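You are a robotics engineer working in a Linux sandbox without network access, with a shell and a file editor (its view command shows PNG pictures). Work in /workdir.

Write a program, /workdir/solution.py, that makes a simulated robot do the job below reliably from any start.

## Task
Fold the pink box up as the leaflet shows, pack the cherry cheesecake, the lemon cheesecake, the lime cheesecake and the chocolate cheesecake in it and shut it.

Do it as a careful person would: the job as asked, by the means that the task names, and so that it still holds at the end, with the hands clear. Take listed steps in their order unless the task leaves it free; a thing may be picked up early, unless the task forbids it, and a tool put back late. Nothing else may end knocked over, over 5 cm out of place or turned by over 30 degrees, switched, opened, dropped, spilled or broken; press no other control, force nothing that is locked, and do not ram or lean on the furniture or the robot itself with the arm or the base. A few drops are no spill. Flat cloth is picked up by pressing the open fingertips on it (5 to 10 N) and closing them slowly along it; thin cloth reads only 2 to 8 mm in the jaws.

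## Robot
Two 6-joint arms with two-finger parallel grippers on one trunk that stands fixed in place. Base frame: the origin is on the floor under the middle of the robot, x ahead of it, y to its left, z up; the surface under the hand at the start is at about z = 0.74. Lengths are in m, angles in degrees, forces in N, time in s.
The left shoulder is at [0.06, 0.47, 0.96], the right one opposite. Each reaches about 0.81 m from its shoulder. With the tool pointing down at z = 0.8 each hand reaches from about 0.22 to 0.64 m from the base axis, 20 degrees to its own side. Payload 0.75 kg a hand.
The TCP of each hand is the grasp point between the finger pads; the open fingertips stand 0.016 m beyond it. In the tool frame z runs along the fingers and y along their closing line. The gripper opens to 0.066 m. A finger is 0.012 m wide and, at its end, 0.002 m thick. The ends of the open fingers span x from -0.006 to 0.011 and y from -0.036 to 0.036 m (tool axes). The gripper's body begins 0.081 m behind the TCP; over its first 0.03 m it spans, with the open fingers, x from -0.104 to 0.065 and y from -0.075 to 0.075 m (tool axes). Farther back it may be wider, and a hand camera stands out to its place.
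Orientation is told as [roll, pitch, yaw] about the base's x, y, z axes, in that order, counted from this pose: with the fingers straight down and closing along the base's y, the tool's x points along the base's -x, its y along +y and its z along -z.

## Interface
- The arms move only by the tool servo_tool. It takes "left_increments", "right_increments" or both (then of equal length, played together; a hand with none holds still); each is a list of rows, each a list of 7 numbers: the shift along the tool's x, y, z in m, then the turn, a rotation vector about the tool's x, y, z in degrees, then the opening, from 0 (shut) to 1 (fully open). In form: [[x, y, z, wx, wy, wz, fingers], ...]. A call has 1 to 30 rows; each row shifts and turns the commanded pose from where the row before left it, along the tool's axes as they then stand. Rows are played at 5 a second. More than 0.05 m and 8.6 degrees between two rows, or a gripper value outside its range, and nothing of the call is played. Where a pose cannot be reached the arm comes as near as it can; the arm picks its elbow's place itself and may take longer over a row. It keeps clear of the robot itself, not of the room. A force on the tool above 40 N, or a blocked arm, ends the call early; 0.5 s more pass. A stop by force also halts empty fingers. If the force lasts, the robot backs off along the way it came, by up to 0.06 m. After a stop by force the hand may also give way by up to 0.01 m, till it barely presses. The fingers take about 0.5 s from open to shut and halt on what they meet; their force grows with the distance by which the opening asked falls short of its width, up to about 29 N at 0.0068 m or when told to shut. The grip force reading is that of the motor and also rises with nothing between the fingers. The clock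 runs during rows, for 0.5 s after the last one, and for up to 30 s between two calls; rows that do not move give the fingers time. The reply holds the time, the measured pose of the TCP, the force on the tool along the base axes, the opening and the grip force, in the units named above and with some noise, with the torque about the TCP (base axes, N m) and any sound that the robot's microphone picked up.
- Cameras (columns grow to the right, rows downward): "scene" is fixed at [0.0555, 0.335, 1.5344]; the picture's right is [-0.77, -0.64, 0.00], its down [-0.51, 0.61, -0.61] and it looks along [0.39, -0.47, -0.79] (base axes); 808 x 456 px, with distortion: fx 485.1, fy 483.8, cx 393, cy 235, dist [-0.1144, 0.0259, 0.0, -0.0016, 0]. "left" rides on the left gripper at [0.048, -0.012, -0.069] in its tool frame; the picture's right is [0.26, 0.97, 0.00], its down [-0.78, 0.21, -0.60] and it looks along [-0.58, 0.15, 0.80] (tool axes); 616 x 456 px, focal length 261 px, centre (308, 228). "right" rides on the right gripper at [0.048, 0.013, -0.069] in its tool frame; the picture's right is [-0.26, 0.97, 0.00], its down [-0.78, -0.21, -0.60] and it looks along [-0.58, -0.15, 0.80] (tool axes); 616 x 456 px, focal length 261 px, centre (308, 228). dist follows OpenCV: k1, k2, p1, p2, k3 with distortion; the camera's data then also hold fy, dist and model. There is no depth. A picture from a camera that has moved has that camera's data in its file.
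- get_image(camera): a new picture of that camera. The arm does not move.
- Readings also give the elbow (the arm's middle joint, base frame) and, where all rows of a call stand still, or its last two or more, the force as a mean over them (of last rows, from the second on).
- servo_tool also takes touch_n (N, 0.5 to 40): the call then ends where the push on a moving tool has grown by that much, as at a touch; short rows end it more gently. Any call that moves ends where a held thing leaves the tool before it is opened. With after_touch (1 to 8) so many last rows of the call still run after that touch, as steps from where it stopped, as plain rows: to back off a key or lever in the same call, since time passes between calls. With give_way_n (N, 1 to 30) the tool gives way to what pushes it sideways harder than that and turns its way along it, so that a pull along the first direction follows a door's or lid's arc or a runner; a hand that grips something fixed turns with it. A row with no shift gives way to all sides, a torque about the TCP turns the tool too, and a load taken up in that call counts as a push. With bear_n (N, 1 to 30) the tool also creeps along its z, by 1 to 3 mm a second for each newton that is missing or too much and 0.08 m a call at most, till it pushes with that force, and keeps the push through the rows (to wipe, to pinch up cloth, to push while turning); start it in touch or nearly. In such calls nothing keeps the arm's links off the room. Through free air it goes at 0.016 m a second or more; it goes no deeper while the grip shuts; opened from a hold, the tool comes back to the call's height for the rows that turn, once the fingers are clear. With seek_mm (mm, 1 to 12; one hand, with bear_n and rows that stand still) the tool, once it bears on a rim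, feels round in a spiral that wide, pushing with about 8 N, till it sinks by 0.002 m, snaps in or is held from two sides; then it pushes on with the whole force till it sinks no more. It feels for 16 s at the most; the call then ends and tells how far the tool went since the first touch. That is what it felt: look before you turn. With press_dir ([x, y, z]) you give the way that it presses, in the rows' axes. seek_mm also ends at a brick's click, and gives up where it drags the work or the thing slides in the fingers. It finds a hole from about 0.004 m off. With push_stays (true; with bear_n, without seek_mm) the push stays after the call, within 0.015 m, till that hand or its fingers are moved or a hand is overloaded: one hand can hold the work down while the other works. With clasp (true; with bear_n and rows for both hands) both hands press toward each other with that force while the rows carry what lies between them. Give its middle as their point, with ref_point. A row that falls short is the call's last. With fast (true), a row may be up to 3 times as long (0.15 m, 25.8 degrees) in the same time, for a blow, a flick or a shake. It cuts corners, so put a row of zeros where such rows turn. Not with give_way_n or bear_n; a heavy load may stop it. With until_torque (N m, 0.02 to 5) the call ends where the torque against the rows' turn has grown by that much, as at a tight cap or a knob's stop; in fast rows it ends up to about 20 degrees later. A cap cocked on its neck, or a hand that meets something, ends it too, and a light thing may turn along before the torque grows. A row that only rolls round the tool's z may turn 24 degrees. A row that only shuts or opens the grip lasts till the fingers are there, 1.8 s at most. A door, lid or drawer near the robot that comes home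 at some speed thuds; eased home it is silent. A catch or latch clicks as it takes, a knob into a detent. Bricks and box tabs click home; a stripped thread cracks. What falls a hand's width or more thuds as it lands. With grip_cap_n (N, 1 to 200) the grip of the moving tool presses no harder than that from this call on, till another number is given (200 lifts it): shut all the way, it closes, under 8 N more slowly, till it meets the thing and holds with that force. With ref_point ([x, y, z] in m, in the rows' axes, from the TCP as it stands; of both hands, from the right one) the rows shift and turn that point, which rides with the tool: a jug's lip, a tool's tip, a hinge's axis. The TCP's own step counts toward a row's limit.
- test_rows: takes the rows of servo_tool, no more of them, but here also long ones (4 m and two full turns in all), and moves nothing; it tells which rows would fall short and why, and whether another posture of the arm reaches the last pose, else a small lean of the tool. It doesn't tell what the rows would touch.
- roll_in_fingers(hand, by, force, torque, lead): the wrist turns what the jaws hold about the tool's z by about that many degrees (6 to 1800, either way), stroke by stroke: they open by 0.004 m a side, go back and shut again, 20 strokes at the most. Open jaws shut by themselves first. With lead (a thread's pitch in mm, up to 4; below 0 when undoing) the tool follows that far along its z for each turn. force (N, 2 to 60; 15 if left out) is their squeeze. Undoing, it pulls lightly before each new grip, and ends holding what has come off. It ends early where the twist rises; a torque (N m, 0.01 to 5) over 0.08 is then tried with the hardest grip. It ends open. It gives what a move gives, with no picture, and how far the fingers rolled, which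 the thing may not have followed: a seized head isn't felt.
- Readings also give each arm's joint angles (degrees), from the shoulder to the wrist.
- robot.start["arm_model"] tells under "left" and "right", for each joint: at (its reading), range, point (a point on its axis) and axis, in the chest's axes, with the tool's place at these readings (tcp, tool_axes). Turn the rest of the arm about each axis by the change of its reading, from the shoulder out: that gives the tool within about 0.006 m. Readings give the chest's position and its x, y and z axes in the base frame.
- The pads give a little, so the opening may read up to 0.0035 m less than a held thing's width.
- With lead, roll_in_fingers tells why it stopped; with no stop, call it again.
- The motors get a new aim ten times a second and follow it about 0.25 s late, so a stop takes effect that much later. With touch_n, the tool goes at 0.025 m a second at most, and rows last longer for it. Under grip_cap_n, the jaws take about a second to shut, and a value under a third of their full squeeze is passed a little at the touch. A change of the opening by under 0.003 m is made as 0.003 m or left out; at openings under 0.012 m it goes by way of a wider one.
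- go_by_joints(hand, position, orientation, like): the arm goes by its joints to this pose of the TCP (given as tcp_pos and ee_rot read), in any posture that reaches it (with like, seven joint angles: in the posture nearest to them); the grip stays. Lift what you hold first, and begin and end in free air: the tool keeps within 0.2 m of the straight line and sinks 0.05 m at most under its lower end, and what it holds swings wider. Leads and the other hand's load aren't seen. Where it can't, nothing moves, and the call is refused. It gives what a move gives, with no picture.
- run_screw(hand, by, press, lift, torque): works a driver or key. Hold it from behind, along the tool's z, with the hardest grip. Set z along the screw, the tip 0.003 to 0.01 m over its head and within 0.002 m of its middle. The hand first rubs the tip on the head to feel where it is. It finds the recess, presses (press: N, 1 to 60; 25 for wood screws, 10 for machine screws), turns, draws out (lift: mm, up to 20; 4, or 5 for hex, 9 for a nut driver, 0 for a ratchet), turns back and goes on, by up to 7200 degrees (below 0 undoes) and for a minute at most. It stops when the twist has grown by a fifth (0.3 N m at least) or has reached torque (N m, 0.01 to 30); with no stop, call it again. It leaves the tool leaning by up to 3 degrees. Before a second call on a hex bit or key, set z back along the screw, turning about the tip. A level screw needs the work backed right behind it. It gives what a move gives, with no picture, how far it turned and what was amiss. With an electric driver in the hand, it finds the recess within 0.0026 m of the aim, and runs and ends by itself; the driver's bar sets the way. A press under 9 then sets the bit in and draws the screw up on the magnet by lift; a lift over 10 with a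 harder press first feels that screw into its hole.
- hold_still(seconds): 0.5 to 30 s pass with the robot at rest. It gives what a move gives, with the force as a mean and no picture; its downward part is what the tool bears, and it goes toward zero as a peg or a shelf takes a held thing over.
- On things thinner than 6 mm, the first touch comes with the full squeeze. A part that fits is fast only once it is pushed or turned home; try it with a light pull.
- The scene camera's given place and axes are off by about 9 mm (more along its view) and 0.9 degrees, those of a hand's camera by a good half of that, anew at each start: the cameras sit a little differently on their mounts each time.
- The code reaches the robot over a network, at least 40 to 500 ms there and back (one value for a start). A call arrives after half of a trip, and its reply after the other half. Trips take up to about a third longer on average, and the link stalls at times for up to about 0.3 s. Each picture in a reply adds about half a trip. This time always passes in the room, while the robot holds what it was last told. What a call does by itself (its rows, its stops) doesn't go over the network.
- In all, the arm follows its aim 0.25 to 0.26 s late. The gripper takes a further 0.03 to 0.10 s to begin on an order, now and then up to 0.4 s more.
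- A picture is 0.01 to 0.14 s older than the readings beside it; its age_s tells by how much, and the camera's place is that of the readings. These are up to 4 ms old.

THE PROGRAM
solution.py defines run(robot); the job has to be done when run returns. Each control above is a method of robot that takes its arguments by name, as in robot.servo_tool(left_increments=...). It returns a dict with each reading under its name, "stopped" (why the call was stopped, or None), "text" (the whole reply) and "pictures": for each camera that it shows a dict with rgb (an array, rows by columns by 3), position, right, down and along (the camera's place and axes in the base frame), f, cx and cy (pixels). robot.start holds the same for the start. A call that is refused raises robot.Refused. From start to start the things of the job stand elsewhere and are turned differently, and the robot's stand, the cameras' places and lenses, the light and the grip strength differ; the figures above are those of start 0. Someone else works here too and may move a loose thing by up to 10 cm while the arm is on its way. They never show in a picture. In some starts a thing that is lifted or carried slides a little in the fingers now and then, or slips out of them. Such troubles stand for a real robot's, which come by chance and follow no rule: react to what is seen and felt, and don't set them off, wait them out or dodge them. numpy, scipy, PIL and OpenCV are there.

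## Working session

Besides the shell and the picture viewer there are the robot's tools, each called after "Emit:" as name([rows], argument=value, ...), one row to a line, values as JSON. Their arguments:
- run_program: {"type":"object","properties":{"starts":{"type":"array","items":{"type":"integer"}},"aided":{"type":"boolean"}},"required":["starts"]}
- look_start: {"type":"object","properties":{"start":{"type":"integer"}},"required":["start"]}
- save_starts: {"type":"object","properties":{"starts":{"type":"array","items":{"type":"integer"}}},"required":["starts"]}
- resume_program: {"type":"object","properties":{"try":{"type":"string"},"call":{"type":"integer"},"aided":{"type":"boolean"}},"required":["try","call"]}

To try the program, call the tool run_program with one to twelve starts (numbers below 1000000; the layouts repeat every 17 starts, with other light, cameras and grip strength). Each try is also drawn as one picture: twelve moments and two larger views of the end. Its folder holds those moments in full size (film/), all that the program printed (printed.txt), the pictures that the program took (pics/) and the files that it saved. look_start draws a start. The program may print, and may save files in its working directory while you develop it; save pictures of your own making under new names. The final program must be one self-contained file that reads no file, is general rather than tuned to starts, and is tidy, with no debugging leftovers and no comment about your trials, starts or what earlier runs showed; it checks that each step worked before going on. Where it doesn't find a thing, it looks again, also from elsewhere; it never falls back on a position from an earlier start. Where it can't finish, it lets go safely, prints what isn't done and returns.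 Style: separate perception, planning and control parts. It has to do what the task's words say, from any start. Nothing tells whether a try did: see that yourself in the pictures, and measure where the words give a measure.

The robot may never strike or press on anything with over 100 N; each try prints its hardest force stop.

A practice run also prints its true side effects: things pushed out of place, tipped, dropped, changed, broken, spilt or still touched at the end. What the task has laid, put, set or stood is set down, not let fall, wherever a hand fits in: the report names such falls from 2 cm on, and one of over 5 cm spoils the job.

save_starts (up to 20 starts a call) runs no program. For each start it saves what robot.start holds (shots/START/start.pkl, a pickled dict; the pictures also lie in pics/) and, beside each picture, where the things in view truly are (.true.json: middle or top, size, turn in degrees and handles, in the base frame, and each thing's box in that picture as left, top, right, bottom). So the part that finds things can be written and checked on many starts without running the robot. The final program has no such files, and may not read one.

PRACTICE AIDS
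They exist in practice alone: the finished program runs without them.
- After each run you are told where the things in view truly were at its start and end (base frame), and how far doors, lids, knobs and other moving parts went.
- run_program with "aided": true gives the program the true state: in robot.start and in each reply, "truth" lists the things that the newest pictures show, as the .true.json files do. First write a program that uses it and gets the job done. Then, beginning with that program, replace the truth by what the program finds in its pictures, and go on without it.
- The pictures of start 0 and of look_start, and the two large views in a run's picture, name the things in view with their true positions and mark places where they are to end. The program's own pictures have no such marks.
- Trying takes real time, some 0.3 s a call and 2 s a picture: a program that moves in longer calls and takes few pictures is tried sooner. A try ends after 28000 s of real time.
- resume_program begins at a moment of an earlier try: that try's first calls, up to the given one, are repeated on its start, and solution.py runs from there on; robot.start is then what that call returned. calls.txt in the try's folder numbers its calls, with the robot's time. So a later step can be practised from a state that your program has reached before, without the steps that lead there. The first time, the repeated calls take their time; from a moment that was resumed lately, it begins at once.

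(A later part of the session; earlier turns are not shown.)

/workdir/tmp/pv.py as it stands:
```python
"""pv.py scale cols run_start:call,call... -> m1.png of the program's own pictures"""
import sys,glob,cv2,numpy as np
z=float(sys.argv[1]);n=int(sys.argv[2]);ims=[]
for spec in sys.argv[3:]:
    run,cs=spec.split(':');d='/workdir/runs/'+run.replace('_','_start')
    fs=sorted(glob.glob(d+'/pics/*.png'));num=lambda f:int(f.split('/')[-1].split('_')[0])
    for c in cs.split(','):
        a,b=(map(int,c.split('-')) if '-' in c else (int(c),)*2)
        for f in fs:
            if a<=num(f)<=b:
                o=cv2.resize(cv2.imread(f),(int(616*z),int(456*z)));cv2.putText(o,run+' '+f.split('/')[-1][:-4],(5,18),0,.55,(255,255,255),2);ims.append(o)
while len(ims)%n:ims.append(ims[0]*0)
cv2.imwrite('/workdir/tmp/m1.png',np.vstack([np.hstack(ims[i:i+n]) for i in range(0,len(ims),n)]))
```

```bash
cd /workdir; sed -n 1,330p src/parts/p3_planning.py
```

```text
# ==================================================================================================
# Planning: the hands' waypoints in the box frame, where to put the box, and routes through the air
# ==================================================================================================

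@dataclass
class Key:
    """A waypoint of a hand.

    width is the opening asked for (None keeps it). The tool pushes with force at the point at,
    given in tool axes from between the fingertips. The way to the key takes at least so many rows.
    """
    pose: np.ndarray
    width: float = None
    force: tuple = (0, 0, 0)
    at: tuple = (0, 0, 0)
    rows: int = 0

    @property
    def tip(self):
        return apply(self.pose, TIP)

    @property
    def wrench(self):
        lever = self.pose[:3, :3] @ (TIP + np.multiply(self.at, MM))
        return np.r_[self.force, np.cross(lever, self.force)]

    def on(self, frame):
        return replace(self, pose=frame @ self.pose, force=frame[:3, :3] @ self.force)

    def shifted(self, *shift):
        return replace(self, pose=pose(position=np.multiply(shift, MM)) @ self.pose)

    def raised(self, height):
        return self.shifted(0, 0, height)

    def backed(self, distance):
        return replace(self, pose=self.pose @ pose(position=(0, 0, -distance * MM)))

    def jaws(self, width, rows=0):
        return replace(self, width=width, rows=rows)

    def pressing(self, newtons):
        return replace(self, force=-newtons * UP)


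def tool_key(point, along, across, width=None, force=(0, 0, 0), at=(0, 0, 0)):
    """The key with fingers along one way, jaws across another, and the tool's point at on a point."""
    z = unit(along)
    x = unit(np.cross(across, z))
    axes = np.c_[x, np.cross(z, x), z]
    position = np.multiply(point, MM) - axes @ (TIP + np.multiply(at, MM))
    return Key(pose(axes, position), width, force, at)


def leaning(point, tilt, heading=90, **more):
    """The key with level jaws and fingers that point down and, by tilt, towards a heading."""
    way = np.array([cosd(heading), sind(heading), 0])
    return tool_key(point, way * sind(tilt) - UP * cosd(tilt), np.cross(UP, way), **more)


LOWER, MIDDLE, UPPER = -1, 0, 1


def straddling(y, z, tilt, width, finger=MIDDLE, push=(0, 0), squeeze=0, x=0):
    """The key with jaws in the box's lengthwise plane, and one fingertip or their middle at y, z."""
    return tool_key((x, y, z), (0, sind(tilt), -cosd(tilt)), (0, -cosd(tilt), -sind(tilt)),
                    width - squeeze, (0, *push), (0, -finger * width / 2, 0))


def card_point(name, x, y, z, **degrees):
    """Where a point of the flat blank is once it is folded."""
    return apply(BLANK.frame(name, **degrees), np.array([x, y, z]) * MM) / MM


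# Viewpoints in the box frame, and in the base frame.
ABOVE_BASE = leaning((0, 60, 170), 0, -90, width=OPEN)
ABOVE_FRONT = leaning((0, -68, 170), 0, -90, width=OPEN)
ABOVE_LID = leaning((0, 300, 260), -31, width=OPEN)
BEFORE_FRONT = leaning((0, -135, 180), 22, width=OPEN)
ABOVE_TRAY = leaning((0, 0, 150), 30, width=OPEN)
TABLE_VIEWS = {
    'left': [leaning(point, tilt, heading, width=OPEN) for point, tilt, heading in (
        ((310, 100, 1005), -10, -20), ((400, 220, 1005), 0, -110), ((400, 180, 1000), -10, -70),
        ((450, 140, 990), 10, -70))],
    'right': [leaning(point, tilt, heading, width=OPEN) for point, tilt, heading in (
        ((400, -340, 1005), -10, 90), ((300, -220, 1005), -10, 20), ((400, -200, 1005), 0, 70))]}
LEFT_PARK = leaning((360, 190, 930), 20, -60, width=OPEN)


class Crease:
    """The pinch that raises a panel from a parent that lies flat.

    One finger stands on the parent, inset from the hinge. The other takes the panel's free edge.
    The jaws close while the hand rolls inward about the standing finger.
    """

    FLAT = 5                                 # up to this angle a panel is taken from the table
    LIFTING_PRESS, BENDING_PRESS = 21, 14    # newtons on the standing finger
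    MOST_ROLL, BENDING_ROLL = 44, 32

    def __init__(self, hinges, hinge, outward, length, sign, inset, first, lip=0):
        self.hinges, self.length, self.sign, self.lip = hinges, length, sign, lip
        self.hinge, self.outward = np.r_[hinge, 0.0], np.r_[outward, 0.0]
        self.inset, self.first = inset, first

    def rest(self, fold, held=1):
        return rest_angle(fold - 10 * (len(self.hinges) - 1), held)

    def corners(self, inset, fold, roll):
        """The panel's corners from the standing finger: along the jaws, and up the fingers."""
        along = np.array([cosd(fold), sind(fold)])
        half = np.array([along[1], -along[0]]) * CARD / 2
        root = [inset + BLADE + self.lip * cosd(fold / 2), self.lip * sind(fold / 2) - CARD / 2]
        points = np.array([half, self.length * along + half, self.length * along - half]) + root
        return points @ [cosd(roll), sind(roll)] - BLADE, points @ [-sind(roll), cosd(roll)]

    def width(self, inset, fold, roll):
        """The opening at which the closing finger touches the panel."""
        across, up = self.corners(inset, fold, roll)
        width = (across - np.maximum(up, 0) * np.tan(np.radians(5)))[1:].max()
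        return max(width, np.interp(0, up[:2], across[:2])) if up[1] > 0 else width

    def start(self, fold):
        """The inset and the roll with which the open jaws go over the panel."""
        roll = -2.8 if fold < self.FLAT else np.clip(0.45 * (fold - 40), -1, 5)
        return min(self.inset, (OPEN - 4 - self.width(0, fold, roll)) / cosd(roll)), roll

    def key(self, inset, roll, width, press=0, brace=0):
        across = self.outward * cosd(roll) + UP * sind(roll)
        return tool_key(self.hinge - self.outward * (inset + BLADE) + UP * CARD,
                        self.outward * sind(roll) - UP * cosd(roll), self.sign * across, width,
                        -press * UP - brace * self.outward, (0, -self.sign * (width / 2 + BLADE), 0))

    def touching(self, inset, stage, press=0, brace=0):
        return self.key(inset, stage[1], self.width(inset, *stage), press, brace)

    def lifting(self, inset, fold, roll):
        """Stages (fold, roll) in which the edge stays at one spot of the closing finger."""
        rolls = np.arange(-2, self.MOST_ROLL + 4.1, 0.5)
        spot = self.corners(inset, fold, roll)[1][1]
        stages = [(fold, roll)]
        while stages[-1][1] < self.MOST_ROLL \
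                and stages[-1][0] + 5 <= (self.first if fold < self.FLAT else 90):
            angle = stages[-1][0] + 5
            heights = [-self.corners(inset, angle, r)[1][1] for r in rolls]
            stages.append((angle, float(np.interp(-spot, heights, rolls))))
        return stages

    def bending(self, inset, fold, roll, target):
        """Stages (fold, roll) in which the closing finger slides over the panel and bends it.

        The panel goes to the target, or as near to it as the standing finger lets it.
        """
        stages, last = [], -np.inf
        for angle in np.arange(min(target, np.interp(inset, (20, 44), (125, 166))), 20, -1):
            rolled = np.interp(angle, (fold, self.BENDING_ROLL + 90), (roll, self.BENDING_ROLL))
            if last + 3.3 < self.width(inset, angle, rolled) < OPEN - 3:
                stages.insert(0, (angle, rolled))
                last = self.width(inset, angle, rolled)
        return stages

    def extremes(self):
        inset, roll = self.start(0)
        return [self.key(inset, roll, OPEN), self.key(self.inset, self.BENDING_ROLL, 20)] + [
            self.key(inset, roll, 20) for roll in np.linspace(0.5, 1, 4) * self.MOST_ROLL]

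    def astride(self, fold):
        """The key that takes the standing panel by its faces."""
        along = self.outward * cosd(fold) + UP * sind(fold)
        return tool_key(self.hinge + 22 * along + UP * CARD / 2, -along,
                        self.sign * (self.outward * sind(fold) - UP * cosd(fold)), 40)


CREASES = {'side_l': Crease(['side_l'], (-81.5, 0), (-1, 0), 49.2, -1, 44, 26),
           'side_r': Crease(['side_r'], (81.5, 0), (1, 0), 49.2, 1, 44, 26),
           'inner': Crease(['inner', 'top'], (0, -128.3), (0, -1), 47.7, 1, 16, 41, lip=6.5)}


class Twist:
    """A hold on a panel's two faces, by which the hand turns it about its hinge.

    The panel is turned to target and held there. Other hinges go along to the angles in bends.
    """

    def __init__(self, name, point, way, sign, target, held, least, steady=None, bends=None):
        self.name, self.target, self.held, self.least = name, target, held, least
        self.steady, self.bends = steady or {}, bends or {}
        self.hold = tool_key((*point, CARD / 2), (*way, 0), (0, 0, sign))

    def key(self, folds, **degrees):
        return self.hold.on(BLANK.frame(self.name, folds, **degrees))

    def sweep(self, folds, angle):
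        """Keys from the panel at an angle to the panel at its target."""
        now = {name: np.degrees(folds[BLANK.index[name]]) for name in self.bends}
        keys = []
        for part in np.linspace(0, 1, int(abs(self.target - angle) / 7) + 2):
            bent = {name: now[name] + part * (end - now[name]) for name, end in self.bends.items()}
            bent[self.name] = angle + part * (self.target - angle)
            keys.append(self.key(folds, **bent, **self.steady))
        return keys

    def extremes(self, folds):
        keys = self.sweep(folds, 0)
        return [self.key(folds).backed(45), self.key(folds)] + keys[6::6] + keys[-1:]


def make_twists():
    twists = [Twist('flap', (0, 297), (-sind(10), -cosd(10)), 1, 110, 0, 42,
                    bends={'back': 8, 'lid': 3})]
    for s, end in ((1, '_r'), (-1, '_l')):
        twists.append(Twist('wing' + end, (s * 109, 246), (-s * sind(30), -cosd(30)), s, 162, 10, 87))
        for ear, way, lean in (('front_ear', -1, 20), ('back_ear', 1, 10)):
            twists.append(Twist(ear + end, (s * 107, way * 121), (-s * cosd(lean), way * sind(lean)),
                                way, 158, 4, 65, steady={'side' + end: 88}))
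    return {twist.name: twist for twist in twists}


TWISTS = make_twists()
EARS = ('front_ear_l', 'back_ear_l', 'back_ear_r', 'front_ear_r')
WINGS = ('wing_r', 'wing_l')

# Ways in which fingertips press the card on the table, the preferred first.
BASE_PINS = {'right': [leaning((15, 10, CARD), -18, width=50, at=(-5, 0, 0))],
             'left': [leaning((0, -15, CARD), tilt, width=60, at=(5, 0, 0)) for tilt in (20, 26)]}
FRONT_PINS = {end: [leaning((x, -168, CARD), tilt, 90 + turn, width=0, at=(5, 0, 0))
                    for tilt, turn in ((32, 0), (26, 0), (38, 0), (44, 15))]
              for end, x in (('_l', 55), ('_r', -55))}


def front_scoop():
    """The lower finger goes under the inner wall's edge and wedges the front wall up."""
    key = functools.partial(straddling, tilt=32, width=56, finger=LOWER)
    return ([key(-195, 50), key(-190, 6)],
            [key(-165, 5, push=(1, 0)), key(-130, 7, push=(2, 0)), key(-104, 26, push=(3, 1)),
             key(-85, 40, push=(3, 0))],
            [key(-100, 36), key(-125, 42), key(-165, 80), key(-210, 75)])


ASIDE = 30                                   # the left hand's x on the front wall; it leaves room


def front_roll(least_tilt):
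    """The lower finger stands the front wall up, the upper one rolls the inner wall over the ears."""
    def key(y, z, tilt, width, push=(0, 0), squeeze=0):
        return straddling(y, z, max(tilt, least_tilt), width, UPPER, push, squeeze, ASIDE)

    return ([key(-160, 70, 45, 50), key(-145, 72, 45, 50)],
            [key(-108, 87, 45, 50, (1, 0)), key(-72, 90, 45, 50, (2, -1)),
             key(-50, 78, 45, 56, (2, -2)), key(-47, 65, 45, 56, (1, -3))],
            [key(-52, 78, 45, 56), key(-75, 90, 45, 56), key(-100, 90, 45, 56)],
            [key(-80, 84, 45, 54, (1, -1)), key(-62, 73, 45, 54, (1, -2)),
             key(-58, 60, 45, 54, (0, -3))],
            [key(-58, 49, 40, 46, (0, -5)), key(-59, 40, 36, 40, (0, -6)),
             key(-58, 35, 32, 32, (0, -6), 2), key(-58, 30, 30, 26, (0, -6), 3)])


def on_wall(z, width, tilt=6, x=0):
    """The left jaws astride the finished front wall."""
    return straddling(-75.75, z, tilt, width, x=x)


def wall_lever(tilt):
    """The left jaws reach low over the half-closed wall, and roll outward as they close on it."""
    return ([straddling(-68, 24, 8, 28, x=ASIDE).jaws(28, rows=3),
             straddling(-66.5, 12, tilt, 30, x=ASIDE)],
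            [straddling(-80 + width / 2, 12 + rise, tilt + roll, width, squeeze=2, x=ASIDE)
             for width, roll, rise in ((24, 0, 0), (20, 2, 0), (16, 5, 1), (12, 9, 2), (8, 12, 3))])


def on_ridge(y, z, force=0):
    """The right fingers' flank on the front wall's top, beside the left hand."""
    return leaning((-42, y, z), 68, -80, width=0, at=(7.5, 0, -7)).pressing(force)


def tipped(angle):
    """The box tipped up about its front edge, in the box frame."""
    return hinged(np.array([0, -80.5, 0]) * MM, (np.radians(angle), 0, 0))


def behind(y, z, width=0, **more):
    """The right hand reaching in from behind the box."""
    return leaning((0, y, z), -45, width=width, **more)


TIPPING = 27                                             # by which the box is tipped to get under it


def beyond_flap(y, z):
    """The right hand at the flap's end of the tipped box."""
    return behind(y, z).on(tipped(TIPPING - 9))


def under_flap(back, lid):
    return behind(*card_point('lid', 0, 292, 0, back=back, lid=lid)[1:])


def behind_lid(back, lid, depth=0, force=0):
    """The right fingertips on the lid's outside, the nearer to its hinge the more it is bent."""
    along, tilt = np.interp(lid, (10, 67), (128, 62)), np.interp(back + lid, (130, 165), (45, 20))
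    outward = np.array([0, sind(back + lid), -cosd(back + lid)])
    flank = -5 * np.clip(4 * outward @ [0, -cosd(tilt), sind(tilt)], -1, 1)
    return leaning(card_point('lid', 0, 128.3 + along, depth, back=back, lid=lid), -tilt,
                   width=OPEN, force=-force * outward, at=(flank, 0, 0))


def on_flap(slope, flap, off=0, force=0, back=86):
    """The left jaws over the corner of lid and flap, the lower fingertip on the flap."""
    degrees = dict(back=back, lid=180 - slope - back, flap=flap)
    point = card_point('flap', 0, 298.2, -off, **degrees)
    return straddling(*point[1:], 45, 28, LOWER, force * BLANK.frame('flap', **degrees)[1:3, 2])


def on_lid(slope, tilt, width, force=0, off=0):
    """The left jaws over the lid's front edge, the upper fingertip on the lid."""
    point = card_point('lid', 0, 256.3, -off, back=86, lid=94 - slope)
    return straddling(*point[1:], tilt, width, UPPER, (0, -force))


def on_front_edge(tilt):
    """Both left fingertips on the front wall's top, where the lid meets it."""
    return leaning((0, -73, 52), tilt, width=OPEN)


SPOTS = ((-28, 33), (28, 33), (-28, -23), (28, -23))     # the cakes' places, the back row first
GRIP_DEPTH = 11.5                                        # of the pads' middle under a cake's top
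CAKE_FREE = 52                                           # the opening that lets a cake go
```

```bash
cd /workdir; sed -n 1,200p src/parts/p1_models.py; ls runs/072_start310/pics | grep png | tr '\n' ' '; echo; ls runs/072_start318/pics | grep png | tr '\n' ' '; ls tmp/*.py | tr '\n' ' '; ls src
```

```text
"""Fold the pink box up, pack the four cheesecakes in it and shut it.

The file has five parts: models, perception, planning, control and the job itself.

The box frame has its origin under the middle of the box's base. Its x axis points to the right
side, its y axis to the back wall and the lid, its z axis up. Poses and the world's state are in
metres and radians. Dimensions and planned moves are written in millimetres and degrees.
"""
import contextlib
import functools
import itertools
import re
from collections import Counter, namedtuple
from dataclasses import dataclass, replace

import cv2
import numpy as np
from scipy.spatial import ConvexHull
from scipy.spatial.transform import Rotation


class Setback(Exception):
    """A step did not go as planned; the hands have to let go and the scene be looked at anew."""


class Unreachable(Setback):
    """An arm cannot take a pose."""


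class Refusal(Setback):
    """The robot did not take a call, and nothing has moved."""


class Slipped(Setback):
    """What the fingers held has left them."""


# ==================================================================================================
# Models: rigid motions, the arms, the hands and the card blank
# ==================================================================================================

MM = 0.001
UP = np.array([0.0, 0.0, 1.0])
HANDS = ('left', 'right')
TABLE = 0.74
FINGERS_DOWN = np.diag([-1.0, 1.0, -1.0])
TIP = np.array([2.5, 0, 16]) * MM            # between the fingertips, in the tool frame
OPEN = 66                                    # widest opening of the jaws
BLADE = 1.75                                 # thickness of a fingertip
CARD = 3                                     # thickness of the card
CAKE_RADIUS, CAKE_HEIGHT, CREAM_RADIUS = 24, 23.5, 22.8
BOARD_SIZE = (320, 100, 10)
FLAVOURS = ('cherry', 'lemon', 'lime', 'chocolate')


def sind(degrees):
    return np.sin(np.radians(degrees))


def cosd(degrees):
    return np.cos(np.radians(degrees))


def norm(vectors):
    return np.linalg.norm(vectors, axis=-1)


def unit(vectors):
    vectors = np.asarray(vectors, float)
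    return vectors / (norm(vectors)[..., None] + 1e-12)


def dot(a, b):
    return np.sum(a * b, axis=-1)


def rot(vector):
    return cv2.Rodrigues(np.array(vector, float))[0]


def rotvec(matrix):
    return Rotation.from_matrix(matrix).as_rotvec()


def pose(rotation=None, position=(0, 0, 0)):
    result = np.eye(4)
    if rotation is not None:
        result[:3, :3] = rotation
    result[:3, 3] = position
    return result


def hinged(point, turn):
    """The motion that turns by a rotation vector about a point."""
    rotation = rot(turn)
    return pose(rotation, point - rotation @ point)


def on_table(place):
    """The pose of a thing that lies on the table at (x, y, yaw)."""
    return pose(rot(UP * place[2]), (place[0], place[1], TABLE))


def inverse(frame):
    return pose(frame[:3, :3].T, -frame[:3, :3].T @ frame[:3, 3])


def apply(frame, points):
    return np.asarray(points, float) @ frame[:3, :3].T + frame[:3, 3]


def axes_pose(axes, position):
    """The pose with these three axes, made exactly orthogonal."""
    u, _, v = np.linalg.svd(np.array(axes, float).T)
    return pose(u @ v, position)


def cuboid(xs, ys, zs):
    return np.array(list(itertools.product(xs, ys, zs)), float) * MM


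def cuboid_gap(points, low, high):
    """Signed distance of points from an upright cuboid."""
    beyond = np.maximum(np.asarray(low) - points, points - np.asarray(high))
    return norm(np.maximum(beyond, 0)) + np.minimum(beyond.max(-1), 0)


class Kinematics:
    """Forward and inverse kinematics of an arm's six joints, in the base frame."""

    JOINTS = [0, 1, 3, 4, 5, 6]              # the third of the seven readings is fixed

    def __init__(self, start, hand):
        model = start['arm_model'][hand]
        chest = axes_pose(np.round(start['chest axes'], 2), np.round(start['chest position'], 3))
        self.home = np.radians(model['at'])[self.JOINTS]
        self.low, self.high = np.radians(model['range'])[self.JOINTS].T
        self.points = apply(chest, np.array(model['point'])[self.JOINTS])
        self.axes = unit(np.array(model['axis'])[self.JOINTS]) @ chest[:3, :3].T
        self.tool = chest @ axes_pose(model['tool_axes'], model['tcp'])
        self.shoulder, self.wrist = self.points[1], apply(inverse(self.tool), self.points[4])

    def links(self, joints):
        """The tool's pose, and each joint's axis and a point on it."""
        frame, axes, points = np.eye(4), [], []
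        for axis, point, turn in zip(self.axes, self.points, joints - self.home):
            axes.append(frame[:3, :3] @ axis)
            points.append(frame[:3, :3] @ point + frame[:3, 3])
            frame = frame @ hinged(point, axis * turn)
        return frame @ self.tool, np.array(axes), np.array(points)

    def forward(self, joints):
        return self.links(joints)[0]

    def jacobian(self, joints):
        """The tool's pose and its change with the joints."""
        tool, axes, points = self.links(joints)
        return tool, np.vstack([np.cross(axes, tool[:3, 3] - points).T, axes.T])

    def stretch(self, tool):
        """The vector from the shoulder to the wrist for a tool pose."""
        return apply(tool, self.wrist) - self.shoulder

    def solve(self, target, joints):
        """The joints nearest to the given ones for a tool pose, and the error that is left."""
        for _ in range(40):
            tool, jacobian = self.jacobian(joints)
            error = np.r_[target[:3, 3] - tool[:3, 3], rotvec(target[:3, :3] @ tool[:3, :3].T)]
            if np.abs(error).max() < 1e-6:
                break
            step = np.linalg.solve(jacobian.T @ jacobian + 1e-6 * np.eye(6), jacobian.T @ error)
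            step *= min(1, 0.3 / np.abs(step).max())
            joints = np.clip(joints + step, self.low, self.high)
        return joints, np.abs(error).max()


def hand_parts(hand, width):
    """Corners of the convex pieces of a gripper in its tool frame; the four finger pieces first."""
    knuckle = cuboid((-24, 29), (5, 25), [-44])
    blade = np.vstack([cuboid((-2.4, 7.4), (0, BLADE), [16]), knuckle])
    heel = np.vstack([knuckle, cuboid((-20, 25), (5, 34), [-80])])
    fingers = [(piece + [0, width / 2, 0]) * [1, side, 1]
               for piece in (blade, heel) for side in (1, -1)]
    lens = 13 if hand == 'right' else -13
    return fingers + [cuboid((-24, 28), (-75, 75), (-81, -118)),
                      cuboid((40, 65), (lens - 11, lens + 11), (-66, -88)),
                      cuboid((-108, -55), (-23, 23), (-95, -150)),
                      cuboid((-36, 26), (-26, 26), (-118, -215))]


@functools.lru_cache(maxsize=None)
def hand_shape(hand, millimetres):
    """Points along a gripper's edges, and the face planes of each of its pieces."""
    points, faces = [], []
    for corners in hand_parts(hand, millimetres * MM):
        hull = ConvexHull(corners)
        faces.append(np.unique(hull.equations.round(6), axis=0))
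        edges = {pair for face in hull.simplices for pair in itertools.combinations(sorted(face), 2)}
        for a, b in edges:
            count = int(norm(corners[a] - corners[b]) / 0.014) + 2
000_left.png 000_right.png 000_scene.png 003_scene.png 004_right.png 007_right.png 008_left.png 011_left.png 015_right.png 030_right.png 033_right.png 049_right.png 051_right.png 069_right.png 071_right.png 085_right.png 088_right.png 095_right.png 098_right.png 109_right.png 112_right.png 122_right.png 125_right.png 134_right.png 136_right.png 148_right.png 152_right.png 158_right.png 161_left.png 165_right.png 173_right.png 182_left.png 188_right.png 196_right.png 206_right.png 208_right.png 221_right.png 224_right.png 231_right.png 233_right.png 246_right.png 248_right.png 253_left.png 259_left.png 261_left.png 294_right.png 296_right.png 300_left.png 314_right.png 317_right.png 321_left.png 335_right.png 338_right.png 344_right.png 347_right.png 351_left.png 385_right.png 387_right.png 391_left.png 405_right.png 407_right.png 411_left.png 424_right.png 426_right.png 430_left.png 447_right.png 450_right.png 457_right.png 459_right.png 463_left.png 
000_left.png 000_right.png 000_scene.png 003_scene.png 004_right.png 007_right.png 008_left.png 011_left.png 015_right.png 023_right.png 025_right.png 037_right.png 040_right.png 056_right.png 058_right.png 072_right.png 075_right.png 088_right.png 091_right.png 104_right.png 108_right.png 114_right.png 117_right.png 129_right.png 131_right.png 141_right.png 144_right.png 155_right.png 157_right.png 166_right.png 170_right.png 176_right.png 178_left.png 183_right.png 191_right.png 200_left.png 204_right.png 213_right.png 223_right.png 225_right.png 238_right.png 240_right.png 251_right.png 254_right.png 261_right.png 263_right.png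 267_left.png 273_left.png 275_left.png 289_right.png 291_right.png 296_right.png 298_right.png 302_left.png 308_right.png 310_right.png 314_left.png 328_right.png 330_right.png 334_left.png 348_right.png 352_right.png 353_left.png 354_scene.png 357_right.png 361_left.png 375_right.png 378_right.png 385_right.png 387_right.png 391_left.png 405_right.png 407_right.png 411_left.png tmp/an1.py tmp/an10.py tmp/an2.py tmp/an3.py tmp/an4.py tmp/an5.py tmp/an6.py tmp/an7.py tmp/an8.py tmp/an9.py tmp/chk.py tmp/chk2.py tmp/chk3.py tmp/e1.py tmp/e2.py tmp/e3.py tmp/e4.py tmp/e60.py tmp/e61.py tmp/e62.py tmp/e63.py tmp/e64.py tmp/e64b.py tmp/e65.py tmp/e65b.py tmp/e66.py tmp/e67.py tmp/e68.py tmp/e69.py tmp/e70.py tmp/e71.py tmp/ed.py tmp/ends.py tmp/env.py tmp/expo.py tmp/final_063.py tmp/final_066.py tmp/final_067.py tmp/final_072.py tmp/fing.py tmp/g1.py tmp/geo.py tmp/glare.py tmp/glare2.py tmp/gloss.py tmp/ik.py tmp/lay.py tmp/lint.py tmp/mont.py tmp/mv.py tmp/off1.py tmp/pv.py tmp/q1.py tmp/q10.py tmp/q11.py tmp/q12.py tmp/q13.py tmp/q14.py tmp/q15.py tmp/q16.py tmp/q17.py tmp/q2.py tmp/q3.py tmp/q4.py tmp/q5.py tmp/q6.py tmp/q7.py tmp/q8.py tmp/q9.py tmp/r1.py tmp/r2.py tmp/r3.py tmp/r5.py tmp/r6.py tmp/rect.py tmp/rp.py tmp/scan1.py tmp/solution_fallback.py tmp/t2.py tmp/t3.py tmp/t4.py tmp/t5.py tmp/t6.py tmp/t7.py tmp/tc.py tmp/tints.py tmp/tints2.py tmp/tints3.py tmp/vw.py tmp/vw2.py tmp/wall.py tmp/wrapper.py __pycache__
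base.py
boxmodel.py
cakes.py
core.py
dev.py
devlog.py
exp1.py
faults.py
final.py
job.py
parts
```

```bash
cd /workdir; python3 tmp/pv.py 0.8 3 072_310:246-345; cp tmp/m1.png tmp/m2.png;  python3 tmp/pv.py 0.8 3 072_318:261-335; cat runs/072_start310/calls.txt | sed -n 248,325p | cut -c1-200
```

```text
248 659.1 s servo_tool
249 662.6 s servo_tool
250 666.8 s servo_tool
251 667.1 s get_image
252 675.7 s servo_tool
253 676.0 s get_image
254 678.4 s servo_tool
255 680.8 s servo_tool
256 684.5 s servo_tool
257 684.8 s get_image
258 687.0 s servo_tool
259 693.9 s servo_tool
260 696.5 s servo_tool
261 700.3 s servo_tool
262 703.1 s servo_tool
263 706.2 s servo_tool
264 708.7 s servo_tool
265 710.8 s servo_tool
266 713.6 s servo_tool
267 716.7 s servo_tool
268 720.3 s servo_tool
269 727.3 s servo_tool
270 727.6 s get_image
271 741.4 s servo_tool
272 741.7 s get_image
273 744.0 s servo_tool
274 746.3 s servo_tool
275 750.0 s servo_tool
276 750.3 s get_image
277 752.5 s servo_tool
278 759.3 s servo_tool
279 762.0 s servo_tool
280 765.7 s servo_tool
281 768.5 s servo_tool
282 771.6 s servo_tool
283 774.3 s servo_tool
284 776.3 s servo_tool
285 780.0 s servo_tool
286 782.9 s servo_tool
287 786.5 s servo_tool
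288 793.6 s servo_tool
289 794.0 s get_image
290 803.9 s servo_tool
291 806.7 s servo_tool
292 807.0 s get_image
293 809.2 s servo_tool
294 810.9 s servo_tool
295 814.6 s servo_tool
296 817.3 s servo_tool
297 820.0 s servo_tool
298 820.4 s get_image
299 827.3 s servo_tool
300 827.6 s get_image
301 830.1 s servo_tool
302 832.4 s servo_tool
303 836.4 s servo_tool
304 836.7 s get_image
305 839.0 s servo_tool
306 846.0 s servo_tool
307 848.7 s servo_tool
308 852.9 s servo_tool
309 854.7 s servo_tool
310 855.8 s go_by_joints
311 856.8 s go_by_joints
312 859.1 s servo_tool
313 862.1 s servo_tool
314 865.6 s servo_tool
315 868.1 s servo_tool
316 870.6 s servo_tool
317 873.9 s servo_tool
318 881.2 s servo_tool
319 882.4 s servo_tool
320 884.9 s servo_tool
321 887.4 s servo_tool
322 889.4 s servo_tool
323 892.3 s servo_tool
324 894.5 s servo_tool
325 896.5 s servo_tool
```

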